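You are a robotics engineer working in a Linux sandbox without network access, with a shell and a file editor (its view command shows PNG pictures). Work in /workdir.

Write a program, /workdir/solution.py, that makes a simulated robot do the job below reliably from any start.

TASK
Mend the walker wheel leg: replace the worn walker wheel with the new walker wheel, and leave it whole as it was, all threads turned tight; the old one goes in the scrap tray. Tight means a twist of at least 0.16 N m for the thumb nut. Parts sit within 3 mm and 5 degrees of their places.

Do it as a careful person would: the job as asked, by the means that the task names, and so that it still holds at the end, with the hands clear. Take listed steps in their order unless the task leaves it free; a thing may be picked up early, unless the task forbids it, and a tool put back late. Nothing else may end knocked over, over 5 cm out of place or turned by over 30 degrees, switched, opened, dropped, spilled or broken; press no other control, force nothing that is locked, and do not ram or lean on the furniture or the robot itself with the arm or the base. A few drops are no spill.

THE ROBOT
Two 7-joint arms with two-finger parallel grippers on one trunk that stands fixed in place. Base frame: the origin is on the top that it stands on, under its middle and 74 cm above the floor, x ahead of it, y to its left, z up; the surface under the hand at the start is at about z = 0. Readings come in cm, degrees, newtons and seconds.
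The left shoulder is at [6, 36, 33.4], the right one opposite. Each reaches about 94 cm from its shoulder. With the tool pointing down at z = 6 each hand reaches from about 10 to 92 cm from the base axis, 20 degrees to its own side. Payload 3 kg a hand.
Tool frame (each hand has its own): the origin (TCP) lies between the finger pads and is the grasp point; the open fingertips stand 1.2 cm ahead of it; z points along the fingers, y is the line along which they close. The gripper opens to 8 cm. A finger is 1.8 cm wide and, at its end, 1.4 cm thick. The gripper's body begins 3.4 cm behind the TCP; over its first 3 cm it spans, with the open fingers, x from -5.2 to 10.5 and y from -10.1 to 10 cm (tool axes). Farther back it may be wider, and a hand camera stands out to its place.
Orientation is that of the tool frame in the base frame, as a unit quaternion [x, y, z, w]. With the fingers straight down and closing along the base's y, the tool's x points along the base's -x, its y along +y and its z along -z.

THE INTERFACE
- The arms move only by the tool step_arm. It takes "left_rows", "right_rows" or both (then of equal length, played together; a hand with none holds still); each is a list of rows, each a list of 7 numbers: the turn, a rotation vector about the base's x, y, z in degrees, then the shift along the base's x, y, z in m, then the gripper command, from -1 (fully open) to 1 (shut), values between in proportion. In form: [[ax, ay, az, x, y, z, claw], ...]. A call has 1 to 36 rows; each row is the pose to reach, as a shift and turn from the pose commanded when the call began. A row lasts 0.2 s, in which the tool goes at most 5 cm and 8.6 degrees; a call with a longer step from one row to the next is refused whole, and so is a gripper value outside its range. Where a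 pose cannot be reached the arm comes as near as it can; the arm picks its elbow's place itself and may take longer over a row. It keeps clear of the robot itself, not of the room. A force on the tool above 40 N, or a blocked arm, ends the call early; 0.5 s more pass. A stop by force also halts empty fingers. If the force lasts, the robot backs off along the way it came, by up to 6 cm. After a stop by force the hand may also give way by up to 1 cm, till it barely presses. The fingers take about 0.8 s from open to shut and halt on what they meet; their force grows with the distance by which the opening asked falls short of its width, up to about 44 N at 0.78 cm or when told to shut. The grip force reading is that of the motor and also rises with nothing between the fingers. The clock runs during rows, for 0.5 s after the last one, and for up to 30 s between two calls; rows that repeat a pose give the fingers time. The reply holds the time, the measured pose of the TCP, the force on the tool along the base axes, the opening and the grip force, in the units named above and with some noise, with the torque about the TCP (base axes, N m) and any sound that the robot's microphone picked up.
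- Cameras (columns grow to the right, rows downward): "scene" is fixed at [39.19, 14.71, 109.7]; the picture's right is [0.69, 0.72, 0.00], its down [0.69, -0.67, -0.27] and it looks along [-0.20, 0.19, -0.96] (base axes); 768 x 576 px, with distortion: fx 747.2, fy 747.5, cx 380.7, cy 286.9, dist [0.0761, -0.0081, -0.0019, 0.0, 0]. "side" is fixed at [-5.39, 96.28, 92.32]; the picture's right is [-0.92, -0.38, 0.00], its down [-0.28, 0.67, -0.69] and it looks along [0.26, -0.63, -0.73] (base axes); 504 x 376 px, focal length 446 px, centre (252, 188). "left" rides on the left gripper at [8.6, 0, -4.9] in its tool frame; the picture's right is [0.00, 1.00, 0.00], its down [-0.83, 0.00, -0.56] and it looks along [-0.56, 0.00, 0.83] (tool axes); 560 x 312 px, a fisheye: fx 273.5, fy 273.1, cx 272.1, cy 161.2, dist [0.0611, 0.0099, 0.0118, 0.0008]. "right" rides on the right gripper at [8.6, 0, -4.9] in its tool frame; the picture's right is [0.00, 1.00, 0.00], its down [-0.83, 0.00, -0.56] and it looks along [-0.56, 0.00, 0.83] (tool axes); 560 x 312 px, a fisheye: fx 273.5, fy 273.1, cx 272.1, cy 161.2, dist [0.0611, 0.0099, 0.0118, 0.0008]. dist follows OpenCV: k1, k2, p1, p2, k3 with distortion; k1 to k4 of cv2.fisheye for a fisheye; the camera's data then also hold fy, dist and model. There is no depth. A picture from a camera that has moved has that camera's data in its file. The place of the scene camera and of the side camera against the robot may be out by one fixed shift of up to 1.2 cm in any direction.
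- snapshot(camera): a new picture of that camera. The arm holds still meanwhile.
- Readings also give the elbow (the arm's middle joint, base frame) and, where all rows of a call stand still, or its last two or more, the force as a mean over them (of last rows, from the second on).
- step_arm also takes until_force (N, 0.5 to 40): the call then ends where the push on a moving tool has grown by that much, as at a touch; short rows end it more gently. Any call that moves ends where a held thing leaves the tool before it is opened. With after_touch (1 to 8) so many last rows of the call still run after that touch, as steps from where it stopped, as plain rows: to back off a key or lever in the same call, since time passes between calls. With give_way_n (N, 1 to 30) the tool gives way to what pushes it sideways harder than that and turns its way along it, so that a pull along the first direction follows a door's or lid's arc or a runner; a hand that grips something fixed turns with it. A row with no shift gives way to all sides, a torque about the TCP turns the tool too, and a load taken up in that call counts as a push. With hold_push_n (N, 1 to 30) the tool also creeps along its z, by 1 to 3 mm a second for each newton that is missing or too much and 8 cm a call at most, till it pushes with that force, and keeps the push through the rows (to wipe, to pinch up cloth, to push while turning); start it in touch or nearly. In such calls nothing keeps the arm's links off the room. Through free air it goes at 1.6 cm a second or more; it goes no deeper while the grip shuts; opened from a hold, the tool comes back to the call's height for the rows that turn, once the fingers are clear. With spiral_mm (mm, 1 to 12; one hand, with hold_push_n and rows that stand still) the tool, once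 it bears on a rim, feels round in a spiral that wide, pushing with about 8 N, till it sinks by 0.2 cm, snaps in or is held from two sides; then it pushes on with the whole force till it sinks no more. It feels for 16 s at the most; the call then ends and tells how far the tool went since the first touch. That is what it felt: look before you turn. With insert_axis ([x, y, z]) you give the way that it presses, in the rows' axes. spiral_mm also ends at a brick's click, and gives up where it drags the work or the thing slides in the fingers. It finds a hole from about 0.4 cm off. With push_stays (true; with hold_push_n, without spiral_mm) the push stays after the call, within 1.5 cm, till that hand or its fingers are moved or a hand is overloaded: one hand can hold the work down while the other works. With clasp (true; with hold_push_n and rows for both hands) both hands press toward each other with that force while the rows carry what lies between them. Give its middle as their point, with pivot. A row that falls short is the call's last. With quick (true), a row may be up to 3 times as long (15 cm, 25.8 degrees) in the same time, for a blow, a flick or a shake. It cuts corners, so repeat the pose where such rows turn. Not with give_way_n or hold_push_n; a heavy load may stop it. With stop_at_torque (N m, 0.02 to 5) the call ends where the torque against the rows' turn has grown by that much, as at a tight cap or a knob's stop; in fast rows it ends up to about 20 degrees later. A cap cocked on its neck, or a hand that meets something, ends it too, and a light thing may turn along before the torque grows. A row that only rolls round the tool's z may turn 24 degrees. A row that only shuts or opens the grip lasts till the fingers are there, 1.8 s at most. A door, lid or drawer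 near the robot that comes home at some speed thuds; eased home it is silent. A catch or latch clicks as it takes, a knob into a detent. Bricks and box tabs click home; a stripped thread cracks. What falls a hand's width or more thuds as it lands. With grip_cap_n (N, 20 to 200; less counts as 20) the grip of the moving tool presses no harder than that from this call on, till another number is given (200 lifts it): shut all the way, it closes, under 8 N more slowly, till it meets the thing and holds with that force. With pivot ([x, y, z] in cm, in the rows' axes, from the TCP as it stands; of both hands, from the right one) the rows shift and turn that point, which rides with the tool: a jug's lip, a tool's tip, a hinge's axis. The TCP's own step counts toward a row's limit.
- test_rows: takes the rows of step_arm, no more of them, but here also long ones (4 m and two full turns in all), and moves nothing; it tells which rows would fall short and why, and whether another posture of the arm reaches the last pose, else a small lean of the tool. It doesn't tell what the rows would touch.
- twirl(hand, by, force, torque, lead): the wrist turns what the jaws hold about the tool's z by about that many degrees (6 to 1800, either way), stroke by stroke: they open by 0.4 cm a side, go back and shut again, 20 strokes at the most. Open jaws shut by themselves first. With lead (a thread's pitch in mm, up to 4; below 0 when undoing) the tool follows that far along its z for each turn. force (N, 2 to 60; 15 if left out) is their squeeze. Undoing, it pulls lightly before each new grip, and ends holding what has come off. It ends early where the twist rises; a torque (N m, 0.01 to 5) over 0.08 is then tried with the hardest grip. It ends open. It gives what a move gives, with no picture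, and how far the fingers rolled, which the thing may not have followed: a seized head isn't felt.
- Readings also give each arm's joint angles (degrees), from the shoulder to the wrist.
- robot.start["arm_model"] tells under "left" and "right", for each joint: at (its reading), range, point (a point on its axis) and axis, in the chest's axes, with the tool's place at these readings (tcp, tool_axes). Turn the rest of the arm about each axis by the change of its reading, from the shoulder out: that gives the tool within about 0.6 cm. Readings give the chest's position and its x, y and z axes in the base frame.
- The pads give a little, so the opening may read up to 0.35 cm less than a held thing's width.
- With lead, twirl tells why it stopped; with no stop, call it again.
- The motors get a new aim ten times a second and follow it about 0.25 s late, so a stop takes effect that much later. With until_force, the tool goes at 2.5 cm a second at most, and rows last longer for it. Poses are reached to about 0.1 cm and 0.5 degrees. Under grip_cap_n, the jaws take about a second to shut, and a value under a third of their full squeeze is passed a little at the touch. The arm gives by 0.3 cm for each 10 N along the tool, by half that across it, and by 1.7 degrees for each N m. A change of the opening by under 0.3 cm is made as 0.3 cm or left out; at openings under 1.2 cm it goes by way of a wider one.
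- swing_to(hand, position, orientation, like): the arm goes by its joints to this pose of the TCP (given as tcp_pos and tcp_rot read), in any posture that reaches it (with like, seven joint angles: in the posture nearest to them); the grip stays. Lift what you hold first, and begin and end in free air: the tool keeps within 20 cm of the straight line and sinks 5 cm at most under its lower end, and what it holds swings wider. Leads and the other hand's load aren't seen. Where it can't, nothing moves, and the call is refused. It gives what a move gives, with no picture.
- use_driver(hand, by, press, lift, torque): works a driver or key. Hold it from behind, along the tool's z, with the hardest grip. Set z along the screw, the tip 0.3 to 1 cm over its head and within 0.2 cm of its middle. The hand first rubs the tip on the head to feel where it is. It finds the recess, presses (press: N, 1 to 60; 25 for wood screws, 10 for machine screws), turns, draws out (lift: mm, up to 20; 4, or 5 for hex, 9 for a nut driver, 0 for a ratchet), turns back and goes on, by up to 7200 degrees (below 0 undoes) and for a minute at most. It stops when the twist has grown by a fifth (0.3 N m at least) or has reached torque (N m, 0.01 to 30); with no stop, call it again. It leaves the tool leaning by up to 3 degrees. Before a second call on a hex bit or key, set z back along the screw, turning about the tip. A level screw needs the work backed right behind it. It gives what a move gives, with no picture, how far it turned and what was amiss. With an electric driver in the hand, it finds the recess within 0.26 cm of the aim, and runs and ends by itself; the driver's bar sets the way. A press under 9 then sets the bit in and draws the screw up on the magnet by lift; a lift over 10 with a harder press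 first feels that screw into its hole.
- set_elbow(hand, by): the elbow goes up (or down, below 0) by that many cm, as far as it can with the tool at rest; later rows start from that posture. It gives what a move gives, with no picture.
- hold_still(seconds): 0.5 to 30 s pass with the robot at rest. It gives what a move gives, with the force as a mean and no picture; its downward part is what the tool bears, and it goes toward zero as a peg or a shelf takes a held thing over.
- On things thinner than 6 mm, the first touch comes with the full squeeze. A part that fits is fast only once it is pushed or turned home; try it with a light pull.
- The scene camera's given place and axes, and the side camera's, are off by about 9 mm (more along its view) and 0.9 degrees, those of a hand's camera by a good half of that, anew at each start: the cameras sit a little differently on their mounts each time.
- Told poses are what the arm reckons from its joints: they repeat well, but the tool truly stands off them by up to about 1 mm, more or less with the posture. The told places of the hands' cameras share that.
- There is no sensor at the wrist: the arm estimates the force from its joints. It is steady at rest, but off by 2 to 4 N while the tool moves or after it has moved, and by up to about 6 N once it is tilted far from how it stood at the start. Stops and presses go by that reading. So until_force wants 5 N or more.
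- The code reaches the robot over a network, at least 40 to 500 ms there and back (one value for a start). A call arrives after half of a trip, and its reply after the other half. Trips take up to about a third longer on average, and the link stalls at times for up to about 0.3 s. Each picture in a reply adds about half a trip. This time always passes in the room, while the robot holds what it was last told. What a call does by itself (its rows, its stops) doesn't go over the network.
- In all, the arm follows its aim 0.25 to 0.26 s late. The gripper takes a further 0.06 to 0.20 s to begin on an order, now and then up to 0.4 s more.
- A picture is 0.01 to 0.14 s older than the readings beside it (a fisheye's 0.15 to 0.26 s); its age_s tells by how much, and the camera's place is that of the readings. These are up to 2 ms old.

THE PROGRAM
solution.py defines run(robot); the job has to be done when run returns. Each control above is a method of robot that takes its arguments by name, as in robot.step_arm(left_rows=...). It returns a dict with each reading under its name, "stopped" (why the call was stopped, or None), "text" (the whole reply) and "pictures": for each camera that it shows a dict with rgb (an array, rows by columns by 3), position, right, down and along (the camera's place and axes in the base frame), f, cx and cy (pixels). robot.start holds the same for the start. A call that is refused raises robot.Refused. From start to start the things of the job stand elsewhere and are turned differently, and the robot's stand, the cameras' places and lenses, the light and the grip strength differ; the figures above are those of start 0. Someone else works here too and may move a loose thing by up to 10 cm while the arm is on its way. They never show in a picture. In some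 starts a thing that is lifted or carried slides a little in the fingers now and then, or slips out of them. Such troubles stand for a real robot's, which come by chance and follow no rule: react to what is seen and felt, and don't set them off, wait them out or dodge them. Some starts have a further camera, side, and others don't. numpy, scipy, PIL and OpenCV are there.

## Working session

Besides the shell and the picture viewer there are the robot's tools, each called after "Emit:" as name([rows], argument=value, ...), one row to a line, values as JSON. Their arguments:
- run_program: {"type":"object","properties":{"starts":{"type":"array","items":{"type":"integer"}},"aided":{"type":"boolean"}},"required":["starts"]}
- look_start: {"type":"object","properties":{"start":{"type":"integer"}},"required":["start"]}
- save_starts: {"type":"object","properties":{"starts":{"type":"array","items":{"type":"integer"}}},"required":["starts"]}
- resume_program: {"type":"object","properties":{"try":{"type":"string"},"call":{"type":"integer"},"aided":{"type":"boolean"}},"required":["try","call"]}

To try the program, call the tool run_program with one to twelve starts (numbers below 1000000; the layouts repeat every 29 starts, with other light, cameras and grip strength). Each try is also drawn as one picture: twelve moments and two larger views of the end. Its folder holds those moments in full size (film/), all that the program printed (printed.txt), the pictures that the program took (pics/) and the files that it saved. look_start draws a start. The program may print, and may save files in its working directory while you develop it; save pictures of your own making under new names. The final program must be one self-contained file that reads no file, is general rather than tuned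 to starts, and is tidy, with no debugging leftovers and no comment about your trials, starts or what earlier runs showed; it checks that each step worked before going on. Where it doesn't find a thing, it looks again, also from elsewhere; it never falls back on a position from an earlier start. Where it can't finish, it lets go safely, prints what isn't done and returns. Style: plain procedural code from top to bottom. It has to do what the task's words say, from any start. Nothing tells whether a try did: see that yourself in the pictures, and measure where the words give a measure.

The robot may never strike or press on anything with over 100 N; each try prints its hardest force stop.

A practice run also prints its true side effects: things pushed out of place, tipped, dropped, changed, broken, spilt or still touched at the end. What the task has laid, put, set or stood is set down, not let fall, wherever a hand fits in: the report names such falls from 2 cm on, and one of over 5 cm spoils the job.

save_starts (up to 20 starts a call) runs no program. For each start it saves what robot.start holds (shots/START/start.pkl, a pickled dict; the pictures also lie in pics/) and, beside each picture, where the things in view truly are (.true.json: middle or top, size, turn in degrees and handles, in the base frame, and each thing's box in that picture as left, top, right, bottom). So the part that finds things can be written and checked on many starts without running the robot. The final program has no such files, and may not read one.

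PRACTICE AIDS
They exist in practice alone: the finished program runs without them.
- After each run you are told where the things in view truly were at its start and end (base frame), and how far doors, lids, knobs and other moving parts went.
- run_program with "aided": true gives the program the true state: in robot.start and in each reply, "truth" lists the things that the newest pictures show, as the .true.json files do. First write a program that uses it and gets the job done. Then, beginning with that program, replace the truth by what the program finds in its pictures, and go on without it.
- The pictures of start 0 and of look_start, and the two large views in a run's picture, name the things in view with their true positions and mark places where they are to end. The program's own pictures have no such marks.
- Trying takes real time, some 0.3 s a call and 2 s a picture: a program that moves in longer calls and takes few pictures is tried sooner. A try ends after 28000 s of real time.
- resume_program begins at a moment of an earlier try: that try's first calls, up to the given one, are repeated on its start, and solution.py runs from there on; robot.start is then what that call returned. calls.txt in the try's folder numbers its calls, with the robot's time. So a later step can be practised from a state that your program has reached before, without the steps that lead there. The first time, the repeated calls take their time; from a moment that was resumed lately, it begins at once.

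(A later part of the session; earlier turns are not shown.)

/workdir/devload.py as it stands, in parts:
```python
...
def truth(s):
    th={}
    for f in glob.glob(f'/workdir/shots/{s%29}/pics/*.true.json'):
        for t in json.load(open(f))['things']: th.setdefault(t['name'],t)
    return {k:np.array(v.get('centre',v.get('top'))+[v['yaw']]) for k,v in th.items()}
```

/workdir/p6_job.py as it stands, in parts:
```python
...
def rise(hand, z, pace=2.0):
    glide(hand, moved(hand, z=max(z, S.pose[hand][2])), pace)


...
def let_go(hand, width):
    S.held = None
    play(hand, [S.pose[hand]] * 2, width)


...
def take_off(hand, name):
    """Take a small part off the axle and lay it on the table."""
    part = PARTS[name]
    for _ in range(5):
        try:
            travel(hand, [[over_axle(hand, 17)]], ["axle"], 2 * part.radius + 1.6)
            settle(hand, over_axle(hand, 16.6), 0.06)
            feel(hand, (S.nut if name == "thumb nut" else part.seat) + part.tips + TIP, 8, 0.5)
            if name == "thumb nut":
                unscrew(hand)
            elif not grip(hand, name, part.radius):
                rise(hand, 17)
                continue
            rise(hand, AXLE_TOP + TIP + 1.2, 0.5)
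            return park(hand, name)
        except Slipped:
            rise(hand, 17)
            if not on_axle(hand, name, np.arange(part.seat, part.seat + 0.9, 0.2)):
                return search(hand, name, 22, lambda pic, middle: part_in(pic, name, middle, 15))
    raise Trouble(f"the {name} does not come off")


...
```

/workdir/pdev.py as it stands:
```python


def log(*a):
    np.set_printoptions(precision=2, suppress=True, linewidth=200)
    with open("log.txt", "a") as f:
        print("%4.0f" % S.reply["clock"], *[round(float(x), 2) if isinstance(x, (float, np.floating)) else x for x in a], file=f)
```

```bash
cd /workdir && cat p2_eyes.py p3_shapes.py p4_parts.py; cat build.sh devload.py tool_mont.py
```

```text
# ---------------------------------------------------------------- cameras

def look(hand):
    pic = S.robot.snapshot(camera=hand)["pictures"][hand]
    return dict(pic, hand=hand, position=np.array(pic["position"], float))


def camera(pic, error=None):
    """The true place and axes of a hand camera; error is its shift and turn on the mount."""
    error = S.mount[pic["hand"]] if error is None else error
    axes = np.array([pic["right"], pic["down"], pic["along"]])
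    return pic["position"] + error[:3] @ axes, cv2.Rodrigues(np.radians(error[3:]))[0].T @ axes


def fisheye(pic, angle):
    return angle * np.polyval([*pic["dist"][::-1], 1], angle ** 2)


def project(pic, points, error=None):
    eye, axes = camera(pic, error)
    p = (np.asarray(points) - eye) @ axes.T
    off = np.hypot(p[..., 0], p[..., 1]) + 1e-9
    scale = fisheye(pic, np.arctan2(off, p[..., 2])) / off
    return np.stack([pic["cx"] + pic["f"] * scale * p[..., 0],
                     pic["cy"] + pic["fy"] * scale * p[..., 1]], -1)


def inside(pic, pixels, border=2):
    height, width = pic["rgb"].shape[:2]
    return ((pixels > border) & (pixels < [width - 1 - border, height - 1 - border])).all(-1)


def plan_view(pic, middle, half, z, step, image=None):
    """The picture as a map of the level z: its colours, what is in view, and each cell's place."""
    ticks = np.arange(-round(half / step), round(half / step) + 1) * step
    grid = np.stack(np.meshgrid(middle[0] + ticks, middle[1] + ticks), -1)
    pixels = project(pic, np.dstack([grid, np.full(grid.shape[:2], z)])).astype(np.float32)
    image = pic["rgb"].astype(np.float32) if image is None else image.astype(np.float32)
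    view = cv2.remap(image, pixels, None, cv2.INTER_LINEAR, borderMode=cv2.BORDER_REPLICATE)
    return view, inside(pic, pixels), grid


def circle(centre, radius, count=90):
    angles = np.linspace(0, 2 * np.pi, count, endpoint=False)
    return np.asarray(centre) + radius * np.stack([np.cos(angles), np.sin(angles), 0 * angles], -1)


def posed(points, v):
    """The points of a round thing whose axis goes through v[:3] and leans by v[3:5]."""
    return v[:3] + points @ cv2.Rodrigues(np.radians([*v[3:5], 0]))[0].T


def ahead(points):
    """The points, moved a little round the upright axis."""
    return points + 0.001 * np.cross([0, 0, 1], points)


def outward(pixels, pixels_ahead):
    along = pixels_ahead - pixels
    return along[..., ::-1] * [-1, 1] / np.linalg.norm(along, axis=-1, keepdims=True)


def brightness(rgb):
    return rgb @ np.array([0.3, 0.55, 0.15], np.float32)


def find_edges(pic, image, points, v, reach, sign=0):
    """The strongest step in image near each point of a round thing posed by v, as (points, pixels, normals)."""
    pixels = project(pic, posed(points, v))
    normals = outward(pixels, project(pic, posed(ahead(points), v)))
    ticks = np.arange(-reach - 2, reach + 2.01, 0.25)
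    at = pixels[:, None] + normals[:, None] * ticks[:, None]
    layers = np.atleast_3d(image).transpose(2, 0, 1)
    slopes = np.array([4 * gaussian_filter1d(map_coordinates(layer, [at[..., 1], at[..., 0]], order=1,
                                                             mode="nearest"), 3, order=1) for layer in layers])
    slope = sign * slopes[0] if sign else np.linalg.norm(slopes, axis=0)
    peak = 8 + slope[:, 8:-8].argmax(1)
    a, b, c = (slope[np.arange(len(peak)), peak + k] for k in (-1, 0, 1))
    offset = ticks[peak] + 0.125 * np.clip((a - c) / (a - 2 * b + c - 1e-9), -1, 1)
    good = (b > 2.5) & (b >= a) & (b >= c) & inside(pic, pixels)
    return points[good], (pixels + normals * offset[:, None])[good], normals[good]


def misses(pic, edges, v, error=None):
    points, pixels, normals = edges
    return ((project(pic, posed(points, v), error) - pixels) * normals).sum(1)


def fit_round(pic, edges_of, guess, slack, reaches):
    """Fit place and lean of a round thing, each within about its slack; also gives how many edge points agree."""
    start = v = np.r_[guess, 0, 0][:5]
    for reach in reaches:
        edges = edges_of(v, reach)
        if len(edges[0]) < 10:
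            return v, 0
        fit = least_squares(lambda d: np.r_[misses(pic, edges, start + slack * d), 0.3 * d],
                            (v - start) / np.maximum(slack, 1e-9), loss="cauchy", f_scale=reach / 3)
        v = start + slack * fit.x
    return v, np.sum(abs(misses(pic, edges, v)) < 0.8)


# ---------------------------------------------------------------- seeing the wheels

def ring_kernels(rings, step):
    """Kernels that sum the outward slope round each (radius, weight)."""
    size = int(max(r for r, _ in rings) / step) + 3
    x, y = np.meshgrid(*[np.arange(-size, size + 1) * step] * 2)
    off = np.hypot(x, y) + 1e-9
    bands = [np.exp(-0.5 * ((off - r) / (0.6 * step)) ** 2) for r, _ in rings]
    total = sum(band * weight / band.sum() for band, (_, weight) in zip(bands, rings))
    return (total * x / off).astype(np.float32), (total * y / off).astype(np.float32)


def spot_rim(pic, middle, half, levels, step, avoid=None):
    """The best match for a wheel's light rim round middle: its score and its centre."""
    kx, ky = ring_kernels([(RIM_OUT, -0.55), (RIM_IN, 0.45)], step)
    best = (0.0, None)
    for z in levels:
        view, seen, grid = plan_view(pic, middle, half + RIM_OUT, z, step)
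        light = cv2.GaussianBlur(np.log(brightness(view) + 15), (0, 0), 0.6)
        gy, gx = np.gradient(light)
        weight = seen / np.sqrt(gx ** 2 + gy ** 2 + 0.03 ** 2)
        score = cv2.filter2D(gx * weight, -1, kx) + cv2.filter2D(gy * weight, -1, ky)
        score[np.abs(grid - middle[:2]).max(-1) > half] = 0
        if avoid is not None:
            score[np.linalg.norm(grid - avoid[:2], axis=-1) < TYRE] = 0
        at = np.unravel_index(score.argmax(), score.shape)
        if score[at] > best[0]:
            best = (float(score[at]), np.r_[grid[at], z])
    return best


def rim_edges(pic, v, reach):
    light = brightness(pic["rgb"].astype(np.float32))
    found = [find_edges(pic, light, circle([0, 0, 0], radius, 120), v, reach, sign)
             for radius, sign in ((RIM_OUT, -1), (RIM_IN, 1))]
    return [np.concatenate(column) for column in zip(*found)]


def fit_wheel(pic, guess, slack):
    """The centre and lean of a wheel's rim, or None."""
    v, agree = fit_round(pic, lambda v, reach: rim_edges(pic, v, reach), guess, np.array(slack), (6, 4, 3, 2))
    return v if agree > 70 else None


def fit_mount(hand, pics, guess):
    """Fit the camera's error on its mount and the wheel's centre to several views of one wheel."""
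    S.mount[hand] = np.zeros(6)
    sightings = [spot_rim(pic, guess, 4, guess[2] + np.arange(-2.4, 2.5, 0.4), 0.15) for pic in pics]
    usable = [(pic, at) for pic, (score, at) in zip(pics, sightings) if score > 0.4]
    if len(usable) < 3:
        return None

    def rough(v):
        misses = [at + camera(pic, np.r_[v[:3], 0, 0, 0])[0] - pic["position"] - [*v[3:], guess[2]]
                  for pic, at in usable]
        return np.r_[np.ravel(misses), 0.05 * v[:3]]

    v = least_squares(rough, np.r_[0, 0, 0, guess[:2]], loss="soft_l1", f_scale=0.3).x
    v = np.r_[v[:3], 0, 0, 0, v[3:]]
    for reach in (5, 4, 3, 2):
        S.mount[hand] = v[:6]
        found = [(pic, rim_edges(pic, np.r_[v[6:], guess[2], 0, 0], reach)) for pic, _ in usable]

        def fine(v):
            return np.concatenate([misses(pic, edges, np.r_[v[6:], guess[2], 0, 0], v[:6]) for pic, edges in found])

        v = least_squares(lambda v: np.r_[fine(v), np.repeat(v[3:6] * 0.6, 9)], v, loss="cauchy", f_scale=reach / 3).x
    S.mount[hand] = v[:6]
    log('mount', hand, v, np.median(abs(fine(v))), np.array([s for s, _ in sightings]))
    return np.r_[v[6:], guess[2]] if np.median(abs(fine(v))) < 0.6 else None

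# ---------------------------------------------------------------- seeing by colour

def tints(pic):
    """How much more red, blue and light each pixel has than the wood of the table."""
    red, green, blue = np.log(pic["rgb"].astype(np.float32) + 8).transpose(2, 0, 1)
    red, blue = red - green, blue - green
    wood = (red > 0.08) & (blue < -0.15) & (red + blue < 0.1)
    return [layer - np.median(layer[wood] if wood.any() else layer) for layer in (red, blue, green)]


def ramp(value, low, high):
    return np.clip((value - low) / (high - low), 0, 1)


def colour(pic, name):
    """How well each pixel fits the named colour, from 0 to 1."""
    red, blue, light = tints(pic)
    if name == "red":
        return ramp(red + blue, 0.1, 0.3) * ramp(red, -0.12, -0.02)
    if name == "blue":
        return ramp(blue - red, 0.7, 0.95)
    if name == "white":
        return ramp(blue - red, 0.3, 0.5) * ramp(light, -0.3, 0)
    if name == "black":
        return ramp(light, -0.3, -0.8) * ramp(blue - red, 0.95, 0.7) * ramp(blue - red, -0.1, 0.15)
    if name == "steel":
        return ramp(blue - red, 0, 0.3)
    if name == "brass":
        return np.maximum(ramp(blue, 0, -0.25), ramp(light, 0.3, 0.5))
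    return ramp(np.hypot(red, blue), 0.3, 0.18) * ramp(light, -1.3, -0.9)


def lattice(*ticks):
    return np.stack(np.meshgrid(*ticks, indexing="ij"), -1).reshape(-1, len(ticks))


def placed(points, places):
    """The points of a thing that stands at each of the places (x, y, yaw)."""
    x, y, yaw = np.moveaxis(np.asarray(places, float), -1, 0)[..., None]
    cos, sin = heading(yaw)
    px, py, pz = np.asarray(points, float).T
    return np.stack([x + cos * px - sin * py, y + sin * px + cos * py, pz + 0 * x], -1)


def sample(pic, image, pixels):
    """The image at these pixels, and zero outside of it."""
    seen = inside(pic, pixels)
    u, v = np.moveaxis(np.rint(pixels).astype(int) * seen[..., None], -1, 0)
    return image[v, u] * seen


def match(pics, name, solids, places, steps):
    """How well, and at which place, convex solids best cover the named colour."""
    images = [((colour(pic, name) - 0.4) * pic.get("open", 1))[::2, ::2].astype(np.float32) for pic in pics]
    solids = [np.unique((solid[:, None] + solid).reshape(-1, 3) / 2, axis=0) for solid in solids]

    def cover(place):
        gain = area = 0
        for pic, image in zip(pics, images):
            mask = np.zeros(image.shape, np.uint8)
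            for solid in solids:
                outline = cv2.convexHull(np.int32(project(pic, placed(solid, place)) * 8))
                cv2.fillConvexPoly(mask, outline, 1, shift=4)
            count = cv2.countNonZero(mask)
            gain, area = gain + cv2.mean(image, mask)[0] * count, area + count
        return gain, gain / (0.6 * area + 20)

    for shrink in (0.6, 0.6, 0.3, 0.3, 0.15, 0.08, 0.04, 0):
        gains, fits = np.array([cover(place) for place in places]).T
        best = places[gains.argmax()]
        places = np.unique(best + lattice(*[[-1, 0, 1]] * 3) * steps * shrink, axis=0)
    return fits[gains.argmax()], best


def spot_tray(pics, middle, half):
    box = lattice([-TRAY_HALF, TRAY_HALF], [-TRAY_HALF, TRAY_HALF], [0, TRAY_TOP])
    ticks = np.arange(-half, half + 1, 4)
    return match(pics, "red", [box], lattice(middle[0] + ticks, middle[1] + ticks, [0, 30, 60]), [4, 4, 25])


def spot_jig(pics, axle):
    """The axle's place and the way that the leg points from it, by the two blue clamps."""
    clamps = [lattice([x - 1.2, x + 1.2], [-3, 3], [2, CLAMP_TOP]) for x in CLAMPS]
    return match(pics, "blue", clamps, lattice([axle[0]], [axle[1]], np.arange(0, 360, 4)), [0, 0, 4])


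def spot_leaflet(pics, jig):
    """The leaflet that stands beside the jig."""
    half_length, half_depth, ridge, top = LEAFLET
    ends = [-half_length, half_length]
    tent = np.vstack([lattice(ends, [-half_depth, half_depth], [0]), lattice(ends, [ridge], [top])])
    near = lattice(np.arange(0, 33, 3), np.arange(-32, -14, 2), np.arange(-15, 16, 5))
    return match(pics, "white", [tent], np.c_[placed(near, jig)[:, :2], jig[2] + near[:, 2]], [3, 3, 5])

# ---------------------------------------------------------------- seeing the small parts

def outline(part, count):
    """Points on the edges of an upright part that are seen from +x; its underside is at the origin."""
    foot = circle([0, 0, part.foot], part.radius, count)
    rings = [circle([0, 0, part.face], part.radius, count), foot[foot[:, 0] > 0.4 * part.radius]]
    return np.vstack(rings + ([circle([0, 0, part.face], part.hole, count // 2)] if part.hole else []))


def facing(pic, centres):
    """Places (x, y, yaw) at the centres whose x points to the camera."""
    d = camera(pic)[0][:2] - centres[..., :2]
    return np.concatenate([centres[..., :2], np.degrees(np.arctan2(d[..., 1:], d[..., :1]))], -1)


def contrast(pic):
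    """The picture on a scale that shows steps alike in light and in shade."""
    return 70 * np.log(pic["rgb"].astype(np.float32) + 20)


def spot_part(pic, part, middle, half):
    """The best match for an upright part round middle, at that height: its score and its place."""
    gy, gx = np.gradient(cv2.GaussianBlur(contrast(pic), (0, 0), 1.0), axis=(0, 1))
    slope = gx + 1j * gy
    grain = (slope ** 2).sum(2) / ((abs(slope) ** 2).sum(2) + 3 ** 2)
    tone = cv2.blur(colour(pic, part.colour), (3, 3))
    step = np.linalg.norm(camera(pic)[0] - middle) / pic["f"] * 2
    ticks = np.arange(-half, half + step, step)
    centres = lattice(middle[0] + ticks, middle[1] + ticks, [middle[2]])
    body = np.vstack([circle([0, 0, part.face], 0.75 * part.radius, 8), [part.radius, 0, part.face / 2]])
    tones = sample(pic, tone, project(pic, centres[:, None] + body)).mean(1)
    centres, tones = centres[tones > 0.1], tones[tones > 0.1]
    if not len(centres):
        return 0.0, middle
    points, places, up = outline(part, 24), facing(pic, centres), [0, 0, middle[2]]
    pixels = project(pic, placed(points, places) + up)
    normals = outward(pixels, project(pic, placed(ahead(points), places) + up)) @ [1, 1j]
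    scores = (sample(pic, grain, pixels) * normals.conj() ** 2).real.mean(1) * ramp(tones, -0.2, 0.5)
    return scores.max(), centres[scores.argmax()]


def fit_part(pic, part, guess, slack, reaches=(4, 3, 2)):
    """The place of a part's underside and its lean, and the share of its outline that agrees."""
    points = placed(outline(part, 60), facing(pic, guess) * [0, 0, 1])
    image = contrast(pic)
    v, agree = fit_round(pic, lambda v, reach: find_edges(pic, image, points, v, reach), guess, np.array(slack), reaches)
    return v, agree / len(points)
#!/bin/bash
cd /workdir; cat p1_core.py p0_const.py pdev.py p2_eyes.py p3_shapes.py $(ls p4_*.py 2>/dev/null) p5_plan.py p6_job.py > solution.py; python3 -m py_compile solution.py && (python3 -m pyflakes solution.py 2>/dev/null; wc -l solution.py)
import devvis,glob,json,numpy as np,cv2
from tool_mont import mont
np.set_printoptions(precision=2,suppress=True,linewidth=200)
def load(f):
    p=devvis.load(f); p['hand']='left' if 'left' in f.split('/')[-1] else 'right'; return p
def truth(s):
    th={}
    for f in glob.glob(f'/workdir/shots/{s%29}/pics/*.true.json'):
        for t in json.load(open(f))['things']: th.setdefault(t['name'],t)
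    return {k:np.array(v.get('centre',v.get('top'))+[v['yaw']]) for k,v in th.items()}
import sys,cv2,numpy as np
def mont(files,out,cols,scale=1.0,labels=None):
    ims=[cv2.imread(f) if isinstance(f,str) else f for f in files]
    ims=[cv2.resize(i,None,fx=scale,fy=scale,interpolation=cv2.INTER_AREA if scale<1 else cv2.INTER_CUBIC) if scale!=1 else i.copy() for i in ims]
    h=max(i.shape[0] for i in ims); w=max(i.shape[1] for i in ims)
    rows=(len(ims)+cols-1)//cols
    M=np.zeros((rows*h,cols*w,3),np.uint8)
    for k,i in enumerate(ims):
        if labels: cv2.putText(i,str(labels[k]),(4,16),0,0.55,(0,255,255),2)
        M[k//cols*h:k//cols*h+i.shape[0],k%cols*w:k%cols*w+i.shape[1]]=i
    cv2.imwrite(out,M)
if __name__=='__main__':
    out,cols,scale=sys.argv[1],int(sys.argv[2]),float(sys.argv[3])
    fs=sys.argv[4:]
    mont(fs,out,cols,scale,[ '/'.join(f.split('/')[-3::2]) for f in fs])
```

View /workdir/start0/pics/000_scene.png

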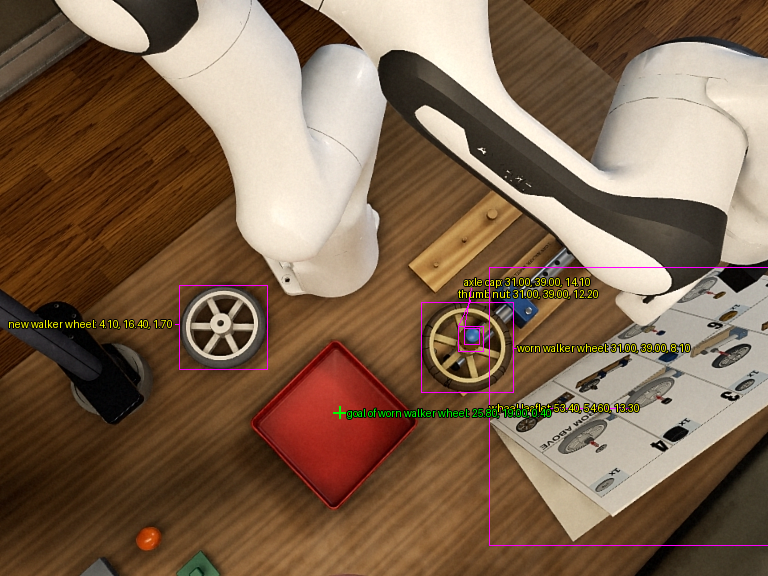

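```bash
cd /workdir && cat > t11.py <<'E'
from devload import *
for s in range(29):
    t=truth(s)
    def g(k):
        for n in t:
            if k in n: return np.round(t[n][[0,1,3]],0)
    print(s,'axle',g('worn'),'new',g('new'),'tray',g('tray'),'leaf',g('leaflet'))
print(truth(0).keys())
E
python3 t11.py
python3 - <<'E'
import re
s=open('/workdir/p6_job.py').read()
s=s.replace('''        except Slipped:
            rise(hand, 17)
            if not on_axle''','''        except Slipped:
            let_go(hand, 2 * part.radius + 1.6)
            rise(hand, 17)
            if not on_axle''')
open('/workdir/p6_job.py','w').write(s)
E
./build.sh
```

```text
0 axle [ 31.  39. -90.] new [  4.  16. 166.] tray None leaf [ 53.  55. -99.]
1 axle [ 36.   4. -90.] new [ 23. -25. 158.] tray None leaf [ 58.  15. -84.]
2 axle [ 36.  14. -90.] new [  24.    8. -161.] tray [  38.  -13. -109.] leaf [ 56.  26. -96.]
3 axle [ 31.  19. -90.] new [  4.  18. 146.] tray [  35.   -2. -107.] leaf [ 54.  33. -93.]
4 axle [ 36.  14. -90.] new [ 16.  -5. -31.] tray [ 38.  -3. 102.] leaf [ 60.  25. -90.]
5 axle [ 36.   4. -90.] new [  20.  -20. -116.] tray [ 45. -15. -65.] leaf [ 58.  22. -80.]
6 axle [ 36.  -6. -90.] new [  8. -18. -55.] tray [ 52. -27. -94.] leaf [ 55.   4. -89.]
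7 axle [ 36.   4. -90.] new [  16.  -11. -174.] tray None leaf [ 61.  26. -91.]
8 axle [ 36.   9. -90.] new [ 12. -14.  27.] tray [ 36. -11. -94.] leaf [ 58.  27. -97.]
9 axle [ 31.  -1. -90.] new [   8.  -17. -132.] tray None leaf [ 53.  15. -85.]
10 axle [ 36.   4. -90.] new [ 19.  -8. 137.] tray [ 46. -20. -73.] leaf [ 57.  14. -89.]
11 axle [ 36.   4. -90.] new [ 25. -16.  23.] tray [  52.  -19. -110.] leaf [ 59.  15. -94.]
12 axle [ 36.   4. -90.] new [  23.  -17. -172.] tray [ 56. -13. -93.] leaf [ 56.  22. -94.]
13 axle [ 36.   4. -90.] new [ 23.  -6. -28.] tray [  52.  -20. -127.] leaf [ 59.  21. -87.]
14 axle [ 36.   9. -90.] new [ 10. -16.  15.] tray [ 37. -13. -58.] leaf [ 61.  19. -90.]
15 axle [ 36.   4. -90.] new [ 12. -19. -41.] tray [ 54. -18. -60.] leaf [ 57.  21. -87.]
16 axle [ 36.  -1. -90.] new [ 18. -17. 110.] tray [ 40. -27. -79.] leaf [ 56.  18. -82.]
17 axle [ 36.  -6. -90.] new [ 13. -13. 164.] tray [ 35. -22. -75.] leaf [ 56.  12. -93.]
18 axle [ 36.  14. -90.] new [  22.  -18. -148.] tray [ 46.  -8. -61.] leaf [ 60.  30. -86.]
19 axle [ 36.  -6. -90.] new [ 21. -26.  86.] tray [  49.  -29. -116.] leaf [ 55.   5. -90.]
20 axle [ 36.   4. -90.] new [ 18. -14. -38.] tray [ 52. -19. -89.] leaf [ 60.  17. -85.]
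21 axle [ 31.   9. -90.] new [ 17.   2. -35.] tray [ 36. -18. -98.] leaf [ 51.  28. -92.]
22 axle [ 31.  14. -90.] new [17.  7. 91.] tray None leaf [ 53.  35. -95.]
23 axle [ 36.  -1. -90.] new [  11.  -21. -156.] tray [  33.  -17. -101.] leaf [ 55.  13. -89.]
24 axle [ 36.   4. -90.] new [  6. -19.  86.] tray [  41.  -22. -105.] leaf [ 58.  18. -95.]
25 axle [ 36.  14. -90.] new [  16.   -8. -127.] tray [  40.  -13. -119.] leaf [ 58.  24. -92.]
26 axle [ 36.   4. -90.] new [ 20. -15. 172.] tray None leaf [ 62.  14. -90.]
27 axle [ 36.   4. -90.] new [  16.   -9. -154.] tray [  53.  -12. -105.] leaf [ 55.  27. -91.]
28 axle [ 36.   4. -90.] new [18. -6. 72.] tray [  40.  -15. -116.] leaf [  58.   26. -101.]
dict_keys(['new walker wheel', 'spacer bush', 'axle washer', 'thumb nut', 'axle cap', 'worn walker wheel', 'scrap', 'wheel leaflet', 'knurled knob'])
1298 solution.py
```

Emit:
run_program(starts=[42,50,56,33])

```text
start 42: the program ran to its end; ended at 553 s after 343 calls; force stops 0; side effects: none; picture: runs/018_start42/film.png
truly, at the start (base frame, cm): new walker wheel middle [22.7, -5.5, 1.7], turned -28.0 degrees; spacer bush middle [36.0, 4.0, 10.5], turned -90.0 degrees; axle washer middle [36.0, 4.0, 11.3], turned -90.0 degrees; thumb nut middle [36.0, 4.0, 12.2], turned -90.0 degrees; axle cap middle [36.0, 4.0, 14.1], turned -90.0 degrees; worn walker wheel middle [36.0, 4.0, 8.1], turned -90.0 degrees; scrap top [51.5, -20.1, 0.4], turned -127.0 degrees; wheel leaflet middle [58.6, 21.2, 13.3], turned -87.0 degrees; scrap tray middle [51.5, -20.1, 1.8], turned -127.0 degrees; knurled knob middle [41.0, -41.0, 1.0], turned -90.0 degrees
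truly, at the end (base frame, cm): new walker wheel middle [36.0, 4.0, 8.1], turned -26.0 degrees; spacer bush middle [36.0, 4.1, 10.5], turned -107.0 degrees; axle washer middle [36.0, 4.1, 11.3], turned -105.0 degrees; thumb nut middle [36.0, 4.0, 12.2], turned 43.0 degrees; axle cap middle [36.0, 4.0, 14.1], turned -91.0 degrees; worn walker wheel middle [51.5, -20.3, 2.1], turned -94.0 degrees; scrap top [51.5, -20.1, 0.4], turned -127.0 degrees; peg board middle [23.5, 20.0, 0.9], turned -90.0 degrees; wheel leaflet middle [58.6, 21.2, 13.3], turned -87.0 degrees; scrap tray middle [51.5, -20.1, 1.8], turned -127.0 degrees
done

start 50: the program ran to its end; ended at 770 s after 385 calls; force stops 0; side effects: none; picture: runs/018_start50/film.png
truly, at the start (base frame, cm): new walker wheel middle [17.2, 2.3, 1.7], turned -35.0 degrees; spacer bush middle [31.0, 9.0, 10.5], turned -90.0 degrees; axle washer middle [31.0, 9.0, 11.3], turned -90.0 degrees; thumb nut middle [31.0, 9.0, 12.2], turned -90.0 degrees; axle cap middle [31.0, 9.0, 14.1], turned -90.0 degrees; worn walker wheel middle [31.0, 9.0, 8.1], turned -90.0 degrees; scrap top [36.4, -17.6, 0.4], turned -98.0 degrees; wheel leaflet middle [50.6, 27.7, 13.3], turned -92.0 degrees; scrap tray middle [36.4, -17.6, 1.8], turned -98.0 degrees
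truly, at the end (base frame, cm): new walker wheel middle [31.0, 9.0, 8.1], turned -38.0 degrees; spacer bush middle [31.0, 9.1, 10.5], turned -94.0 degrees; axle washer middle [31.0, 9.0, 11.3], turned -97.0 degrees; thumb nut middle [31.0, 9.0, 12.2], turned 127.0 degrees; axle cap middle [31.0, 9.0, 14.1], turned -91.0 degrees; worn walker wheel middle [36.4, -17.5, 2.1], turned -89.0 degrees; scrap top [36.4, -17.6, 0.4], turned -98.0 degrees; wheel leaflet middle [50.6, 27.7, 13.3], turned -92.0 degrees; peg board middle [18.5, 25.0, 0.9], turned -90.0 degrees; scrap tray middle [36.4, -17.6, 1.8], turned -98.0 degrees
done

start 56: the program ran to its end; ended at 738 s after 359 calls; force stops 1, the hardest at 40 N; side effects: none; picture: runs/018_start56/film.png
truly, at the start (base frame, cm): new walker wheel middle [15.5, -9.0, 1.7], turned -154.0 degrees; spacer bush middle [36.0, 4.0, 10.5], turned -90.0 degrees; axle washer middle [36.0, 4.0, 11.3], turned -90.0 degrees; thumb nut middle [36.0, 4.0, 12.2], turned -90.0 degrees; axle cap middle [36.0, 4.0, 14.1], turned -90.0 degrees; worn walker wheel middle [36.0, 4.0, 8.1], turned -90.0 degrees; scrap top [52.6, -12.1, 0.4], turned -105.0 degrees; scrap tray middle [52.6, -12.1, 1.8], turned -105.0 degrees; wheel leaflet middle [54.9, 26.6, 13.3], turned -91.0 degrees; knurled knob middle [41.0, -41.0, 1.0], turned -90.0 degrees
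truly, at the end (base frame, cm): new walker wheel middle [36.0, 4.0, 8.1], turned -153.0 degrees; spacer bush middle [36.0, 4.0, 10.5], turned -91.0 degrees; axle washer middle [36.1, 4.0, 11.3], turned -91.0 degrees; thumb nut middle [36.0, 4.0, 12.2], turned 43.0 degrees; axle cap middle [36.0, 4.0, 14.1], turned -93.0 degrees; worn walker wheel middle [52.5, -12.0, 2.1], turned -66.0 degrees; scrap top [52.6, -12.1, 0.4], turned -105.0 degrees; peg board middle [23.5, 20.0, 0.9], turned -90.0 degrees; scrap tray middle [52.6, -12.1, 1.8], turned -105.0 degrees; wheel leaflet middle [54.9, 26.6, 13.3], turned -91.0 degrees
done

start 33: the program ran to its end; ended at 426 s after 246 calls; force stops 0; side effects: none; picture: runs/018_start33/film.png
truly, at the start (base frame, cm): new walker wheel middle [16.3, -5.3, 1.7], turned -31.0 degrees; spacer bush middle [36.0, 14.0, 10.5], turned -90.0 degrees; axle washer middle [36.0, 14.0, 11.3], turned -90.0 degrees; thumb nut middle [36.0, 14.0, 12.2], turned -90.0 degrees; axle cap middle [36.0, 14.0, 14.1], turned -90.0 degrees; worn walker wheel middle [36.0, 14.0, 8.1], turned -90.0 degrees; scrap top [37.8, -2.9, 0.4], turned 102.0 degrees; wheel leaflet middle [59.6, 24.7, 13.3], turned -90.0 degrees; scrap tray middle [37.8, -2.9, 1.8], turned 102.0 degrees
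truly, at the end (base frame, cm): new walker wheel middle [36.0, 14.0, 8.1], turned -34.0 degrees; spacer bush middle [36.1, 14.0, 10.5], turned -117.0 degrees; axle washer middle [36.0, 14.0, 11.3], turned -97.0 degrees; thumb nut middle [27.1, 7.1, 0.7], turned -28.0 degrees; axle cap middle [18.1, 12.0, 0.9], turned -166.0 degrees; worn walker wheel middle [37.8, -3.1, 2.1], turned -97.0 degrees; scrap top [37.8, -2.9, 0.4], turned 102.0 degrees; peg board middle [23.5, 30.0, 0.9], turned -90.0 degrees; scrap tray middle [37.8, -2.9, 1.8], turned 102.0 degrees; wheel leaflet middle [59.6, 24.7, 13.3], turned -90.0 degrees
not done: the right arm finds no clear way
```

```bash
cd /workdir && cut -c1-220 runs/018_start56/log.txt; echo; tail -15 runs/018_start33/log.txt | cut -c1-250
```

```text
  13 survey 0.85 [36.5   3.5   8.65] 0.37 [36.5   3.5  90.96] 0.74 [55.44 26.48 89.66]
  33 mount right [ 0.12 -0.08 -0.54  0.18  0.3  -0.18 36.03  3.97] 0.34 [0.84 0.8  0.85 0.95 0.88]
  33 wheel new wheel 0.21 [48.23  2.77  2.25]
  33 wheel new wheel 0.86 [15.43 -9.03  2.25]
  33 wheel new wheel 0.24 [36.43 15.77  2.25]
  33 tray 0.91 [ 52.63 -12.03  75.  ]
  44 grip axle cap 1.72 [36.06  3.94 14.57]
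  46 STOP None ["right joints allow a turn about the tool's z of: [160.0, -200.0]", 'heard: pop'] [36.    3.97 16.55] 1.72
  65 parked axle cap [12.04 13.97  1.38] -1.6
  85 grip thumb nut 3.04 [36.07  3.99 12.8 ]
  97 grip thumb nut 2.91 [36.05  4.   12.9 ]
 110 grip thumb nut 3.04 [36.04  4.   13.05]
 123 grip thumb nut 2.91 [36.08  4.   13.13]
 135 grip thumb nut 3.04 [36.02  4.   13.2 ]
 148 grip thumb nut 2.91 [36.05  4.   13.28]
 160 grip thumb nut 3.04 [36.06  3.98 13.41]
 167 pull 0.0
 175 grip thumb nut 2.91 [36.02  4.   13.5 ]
 181 pull 0.0
 189 grip thumb nut 3.02 [35.98  4.05 13.67]
 196 pull 0.49
 217 parked thumb nut [ 33.98 -10.05   1.41] 97.54
 230 grip washer 2.65 [36.03  3.97 12.32]
 252 parked washer [24.03  1.96  1.27] 39.88
 264 grip spacer 1.9 [36.07  4.   11.31]
 284 parked spacer [40.1  -7.96  1.51] 114.5
 289 tray 0.98 [ 52.63 -12.03 -15.  ]
 289 search tray [ 52.63 -12.03   0.  ] [ 52.63 -12.03 -15.  ]
 293 wheel worn wheel 0.95 [36.03  3.97  8.65]
 293 fit worn wheel [36.04  3.97  8.72 -0.05  0.19] [36.03  3.97 10.15 98.11 34.  ]
 303 grip worn wheel 2.91 [35.99  3.93 10.16]
 309 held wheel 0.57 [-0.04  0.04  0.01 -0.57 -0.76]
 318 laid [ 52.59 -12.03   0.4 ] [ 52.63 -12.03   0.4 ]
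 322 wheel worn wheel 0.93 [ 52.63 -12.03   2.65]
 322 in tray [ 52.63 -12.03   0.4 ] 0.39 [ 52.63 -12.19 -15.  ]
 327 wheel new wheel 0.94 [15.43 -9.03  2.25]
 327 fit new wheel [15.42 -8.98  2.32  0.12  0.07] [15.43 -9.03  3.75 35.78 34.  ]
 334 grip new wheel 2.91 [15.39 -9.05  3.77]
 341 held wheel 0.56 [ 0.08  0.04  0.01 -0.94  0.93]
 343 held wheel 0.57 [ 0.11  0.09 -0.    0.25 -0.21]
 356 seat [36.08  4.    6.4 ]
 361 mounted [36.03  3.87  8.74  1.18  1.58]
 366 part spacer 0.94 [40.1  -8.06  0.  ]
 366 fit spacer [40.11 -8.03  0.    0.    0.  ] 0.88 0.07
 378 ref spacer 1.23 [-0.08  0.08 -0.17] 0.78 namespace(ahead=np.float64(0.06503874574090013), below=np.float64(1.45), seen_below=np.float64(1.6541665624578217))
 380 grip spacer 1.9 [40.06 -8.11  1.48]
 385 held [1.06 0.08 0.  ] 0.73
 396 helix [ 0.06  0.28 -4.3 ] [0.  0.8 0.7]
 402 down spacer 9.84
 402 held [ 1.99 -0.11  0.  ] 0.5
 408 on axle spacer 0.47 (array([36.02,  4.16,  9.48,  0.  ,  0.  ]), np.float64(0.5663716814159292))
 413 part washer 0.8 [23.98  1.79  0.  ]
 413 fit washer [24.02  1.86  0.    0.    0.  ] 0.76 0.1
 419 STOP stopped in row 7 (right hand): the force on the tool passed its limit at 40 N (the readings are from after the stop); the commanded pose is now the measured one ["right joints allow a turn about the tool's z of
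 422 ref washer 1.22 [-0.01 -0.01 -0.03] 0.62 namespace(ahead=np.float64(-0.06297754143430681), below=np.float64(1.19), seen_below=np.float64(1.2371543901194064))
 424 grip washer 2.65 [24.07  1.9   1.21]
 430 held [0.2  0.55 0.  ] 0.63
 441 helix [ 0.6  -0.51 -4.2 ] [-0.8  0.6  0. ]
 446 down washer 11.24
 446 held [-0.77  0.12  0.  ] 0.7
 452 on axle washer 0.51 (array([36.18,  3.66, 11.54,  0.  ,  0.  ]), np.float64(0.5575221238938053))
 456 part thumb nut 0.9 [ 33.98 -10.05   0.  ]
 456 fit thumb nut [ 34.   -10.05   0.     0.     0.  ] 0.72 0.02
 468 ref thumb nut 1.22 [-0.05  0.1  -0.14] 0.89 namespace(ahead=np.float64(0.01793992592130656), below=np.float64(1.3699999999999999), seen_below=np.float64(1.5258848535914968))
 470 grip thumb nut 3.04 [ 34.02 -10.05   1.38]
 475 held [2.04 0.44 0.  ] 0.45
 496 parked thumb nut [21.97 -0.    1.4 ] 20.87
 500 part thumb nut 0.85 [22.06 -0.01  0.  ]
 500 fit thumb nut [22.03 -0.    0.    0.    0.  ] 0.66 0.06
 509 ref thumb nut 1.27 [ 0.12  0.04 -0.12] 0.73 namespace(ahead=np.float64(-0.02896170507326062), below=np.float64(1.28), seen_below=np.float64(1.4731661325651058))
 511 grip thumb nut 3.02 [22.03  0.    1.45]
 517 held [0.26 0.22 0.  ] 0.5
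 524 helix [-0.03  0.64 -3.2 ] [-0.7 -0.2 -0.1]
 528 down thumb nut 12.48
 528 held [-0.76 -0.01  0.  ] 0.4
 536 grip thumb nut 3.02 [36.01  3.97 13.66]
 550 grip thumb nut 3.04 [36.01  3.98 13.56]
 557 pull 0.0
 565 grip thumb nut 2.91 [35.99  3.98 13.41]
 578 grip thumb nut 3.04 [35.98  3.94 13.3 ]
 591 grip thumb nut 2.91 [36.01  3.97 13.19]
 604 grip thumb nut 3.04 [35.97  3.94 13.19]
 616 grip thumb nut 2.91 [36.02  3.99 13.05]
 655 twirl ['fingers rolled: 292.0', 'strokes: 4', 'stopped: the twist at the wrist rose to the torque asked for'] the twist at the wrist rose to the torque asked for 292.0
 670 twirl ['fingers rolled: 1.0', 'strokes: 2', 'stopped: the twist at the wrist rose to the torque asked for'] the twist at the wrist rose to the torque asked for 1.0
 676 on axle thumb nut 0.6 (array([36.07,  3.82, 11.73,  0.  ,  0.  ]), np.float64(0.5663716814159292))
 684 part axle cap 0.92 [12.14 13.97  0.  ]
 684 fit axle cap [12.1  13.99  0.    0.    0.  ] 0.88 0.07
 698 ref axle cap 1.29 [-0.   -0.01 -0.02] 0.77 namespace(ahead=np.float64(0.041111928520646476), below=np.float64(1.38), seen_below=np.float64(1.493971384166263))
 700 grip axle cap 1.72 [12.06 13.94  1.47]
 708 held [-0.3   0.64  0.  ] 0.55
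 719 helix [ 0.14  0.31 -3.4 ] [-0.2  1.  -0.6]
 722 STOP stopped in row 2 (right hand): the force on the tool changed by as much as was asked; the commanded pose now lies on the row's line, as far along as the tool got ["right joints allow a turn about the tool's z o
 724 down axle cap 13.23
 728 pushed 12.99 12.97
 728 held [2.46 0.02 0.  ] 0.22
 735 on axle axle cap 0.71 (array([36.03,  3.91, 13.23,  0.  ,  0.  ]), np.float64(0.6987951807228916))

 376 ref washer 1.28 [-0.08 -0.01 -0.01] 0.71 namespace(ahead=np.float64(-0.009858084475529721), below=np.float64(1.2), seen_below=np.float64(1.292901438228202))
 378 grip washer 2.6 [12.22 13.84  1.28]
 385 held [-1.25  0.02  0.  ] 0.81
 395 helix [ 0.2   0.61 -4.  ] [-0.8 -0.9  1.5]
 400 down washer 11.27
 400 held [-1.39  0.    0.  ] 0.55
 404 on axle washer 0.52 (array([36.2 , 13.74, 11.46,  0.  ,  0.  ]), np.float64(0.6194690265486725))
 408 part thumb nut 0.77 [23.97 11.81  0.  ]
 408 fit thumb nut [24.01 11.73  0.    0.    0.  ] 0.76 0.14
 416 ref thumb nut 1.25 [ 0.01  0.01 -0.01] 0.26 namespace(ahead=np.float64(0.05427351607588876), below=np.float64(1.29), seen_below=np.float64(1.34))
 418 grip thumb nut 0.0 [24.02 11.72  1.43]
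 423 part thumb nut 0.07 [25.78 10.53  0.  ]
 426 part thumb nut 0.95 [27.2   6.98  0.  ]
 426 search thumb nut [24.01 11.73  0.  ] [27.2   6.98  0.  ]
 426 TROUBLE the right arm finds no clear way
```

View /workdir/runs/018_start56/film.png

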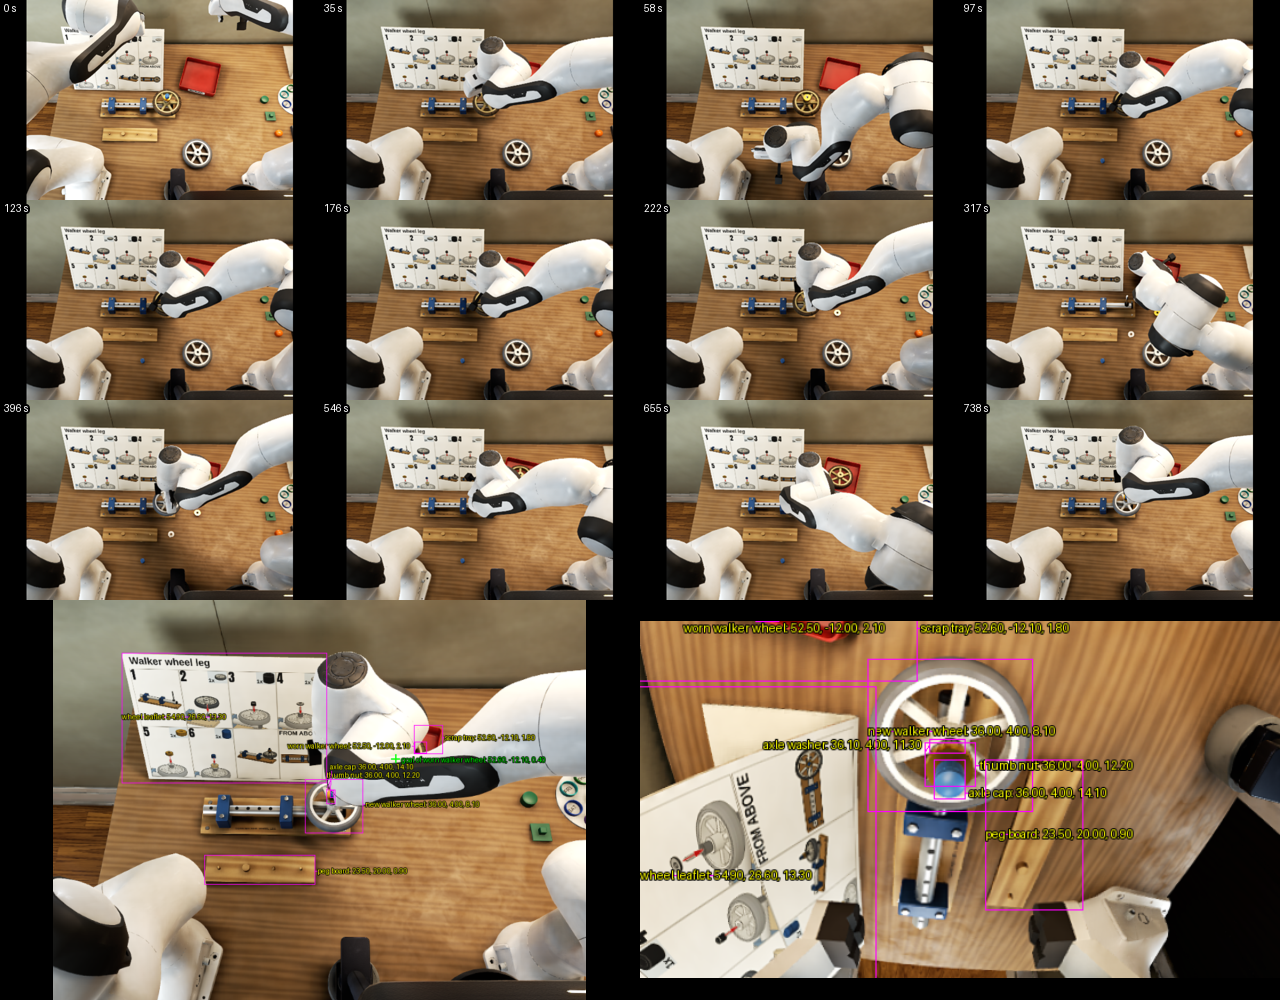

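```bash
cd /workdir && grep -n "40 N" runs/018_start56/log.txt | cut -c1-600; grep -n -B6 -A3 "limit" runs/018_start56/calls.txt | cut -c1-250 | head -40; ls; ls runs/017_*; cat probe*.py 2>/dev/null | head -80
```

```text
54: 419 STOP stopped in row 7 (right hand): the force on the tool passed its limit at 40 N (the readings are from after the stop); the commanded pose is now the measured one ["right joints allow a turn about the tool's z of: [140.0, -280.0]", 'stops so far: 1, the hardest at 40 N'] [24.07  1.89  1.21] 4.29
93: 722 STOP stopped in row 2 (right hand): the force on the tool changed by as much as was asked; the commanded pose now lies on the row's line, as far along as the tool got ["right joints allow a turn about the tool's z of: [200.0, -160.0]", 'heard: snap', 'stops so far: 1, the hardest at 40 N'] [36.04  4.01 14.61] 1.72
C13.pkl
__pycache__
build.sh
c1.npy
devlib.py
devload.py
devvis.py
p0_const.py
p1_core.py
p2_eyes.py
p3_shapes.py
p4_parts.py
p5_plan.py
p6_job.py
pdev.py
pics
runs
shots
solution.py
start0
t1.py
t10.py
t11.py
t2.py
t3.py
t4.py
t5.py
t6.py
t7.py
t8.py
t9.py
tool_list.py
tool_mont.py
v
runs/017_start0:
calls.txt
film
film.png
log.txt
pics
printed.txt
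solution.py

runs/017_start21:
calls.txt
film
film.png
log.txt
pics
printed.txt
solution.py

runs/017_start22:
calls.txt
film
film.png
log.txt
pics
printed.txt
solution.py

runs/017_start23:
calls.txt
film
film.png
log.txt
pics
printed.txt
solution.py

runs/017_start24:
calls.txt
film
film.png
log.txt
pics
printed.txt
solution.py

runs/017_start3:
calls.txt
film
film.png
log.txt
pics
printed.txt
solution.py
```

```bash
cd /workdir && tail -48 runs/017_start24/solution.py; cut -c1-260 runs/017_start24/log.txt | head -30; grep -n " 41[0-9]\.\| 42[0-2]\." runs/018_start56/calls.txt | cut -c1-200
```

```text
def run(robot):
    begin(robot)
    note_robot()
    S.nut = PARTS["thumb nut"].seat
    hand = "right"
    try:
        use(hand)
        survey(hand)
        for name in PARTS:
            take_off(hand, name)
        scrap_worn_wheel(hand)
        mount_new_wheel()
        use(hand)
        for name in reversed(PARTS):
            put_on(hand, name)
        rise(hand, 25)
        print("done")
    except Trouble as trouble:
        log("TROUBLE", trouble)
        print("not done:", trouble)

def run(robot):
    begin(robot); note_robot()
    import sys; sys.path.insert(0,'/workdir')
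    T={t['name']:np.array(t.get('centre',t.get('top'))) for t in robot.start['truth']}
    nw=T['new walker wheel']; ax=T['worn walker wheel']
    note_jig([*ax[:2],90])
    for hand in HANDS:
        use(hand)
        r,b=polar(hand,nw)
        if r<30: continue
        sh=S.arm[hand]['point'][0][:2]
        p=np.r_[sh+42*heading(b+(25*SIDE[hand])),34,easy_yaw(hand,nw),0]
        play(hand,arc(hand,S.pose[hand],p))
        ys=easy_yaw(hand,nw)+np.arange(-150,151,15)
        log(hand,nw,' '.join('%4d'%y for y in ys))
        for tilt in(0,17,34,48):
            o=[];m=[]
            for y in ys:
                lo=np.r_[nw[:2],3.75,y,tilt]; hi=lo+[0,0,12,0,0]
                g,mg=room(hand,[hi,lo]); m.append('%4.1f'%g if mg>0 or g<=0 else '  ik')
                if g<-2 or (g>0 and mg<0): o.append('   .'); continue
                path=arc(hand,S.pose[hand],hi+[0,0,10,0,0])[2::3]+line(hi+[0,0,10,0,0],lo)
                t=robot.test_rows(**{hand+'_rows':rows_for(hand,path,[5]*36)})['text']
                import re
                last=('fall short' in t) and str(len(path)) in re.findall(r'\d+',t.split('(')[0])
                o.append('  OK' if 'fall short' not in t else ('   x' if last else '  ok'))
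            log('%2d'%tilt,' '*20,' '.join(o)); log('  ',' '*20,' '.join(m))
  16 left [  5.9 -18.8   1.7] -285 -270 -255 -240 -225 -210 -195 -180 -165 -150 -135 -120 -105  -90  -75  -60  -45  -30  -15    0   14
  16  0                         .    .    .    .    x    x    .    .    .    x    x    x    x    x    x    x    x    x    .    .    .
  16                         -2.6 -2.6 -2.6 -2.2 -1.8 -1.8 -2.7 -3.2 -2.8 -1.8 -1.8 -1.8 -1.8 -1.8 -1.8 -1.8 -1.8 -1.8 -2.7 -3.2 -2.8
  16 17                         x    x    x    x    x    x    x    .    .    .    .    .    .    .    .    .    .    .    .    .    x
  16                         -1.3 -1.3 -1.3 -0.8  0.4 -0.1 -1.5 -2.8 -3.6 -3.9 -5.5 -7.2 -8.4 -8.9 -8.5 -7.3 -5.6 -3.9 -3.6 -2.9 -1.6
  16 34                         x    x    x    x    x    x    x    .    .    .    .    .    .    .    .    .    .    .    .    .    x
  16                         -0.2 -0.2 -0.2 -0.8 -0.0  0.4 -0.5 -2.1 -3.7 -4.7 -6.7 -9.8 -13.5 -15.8 -13.7 -10.0 -6.9 -4.7 -3.8 -2.1 -0.6
  16 48                         x    .    .    .    .    x    x    x    .    .    .    .    .    .    .    .    .    .    .    x    x
  16                         -0.6 -2.2 -2.4 -5.4 -3.1  0.8  0.5 -1.1 -3.4 -3.6 -6.2 -8.8 -11.6 -11.6 -11.6 -9.0 -6.5 -3.6 -3.6 -1.2  0.4
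203:203 412.6 s step_arm
204:204 413.1 s snapshot
205:205 415.1 s step_arm
206:206 416.6 s step_arm
207:207 418.8 s step_arm
208:208 420.2 s step_arm
209:209 421.6 s step_arm
210:210 422.1 s snapshot
```

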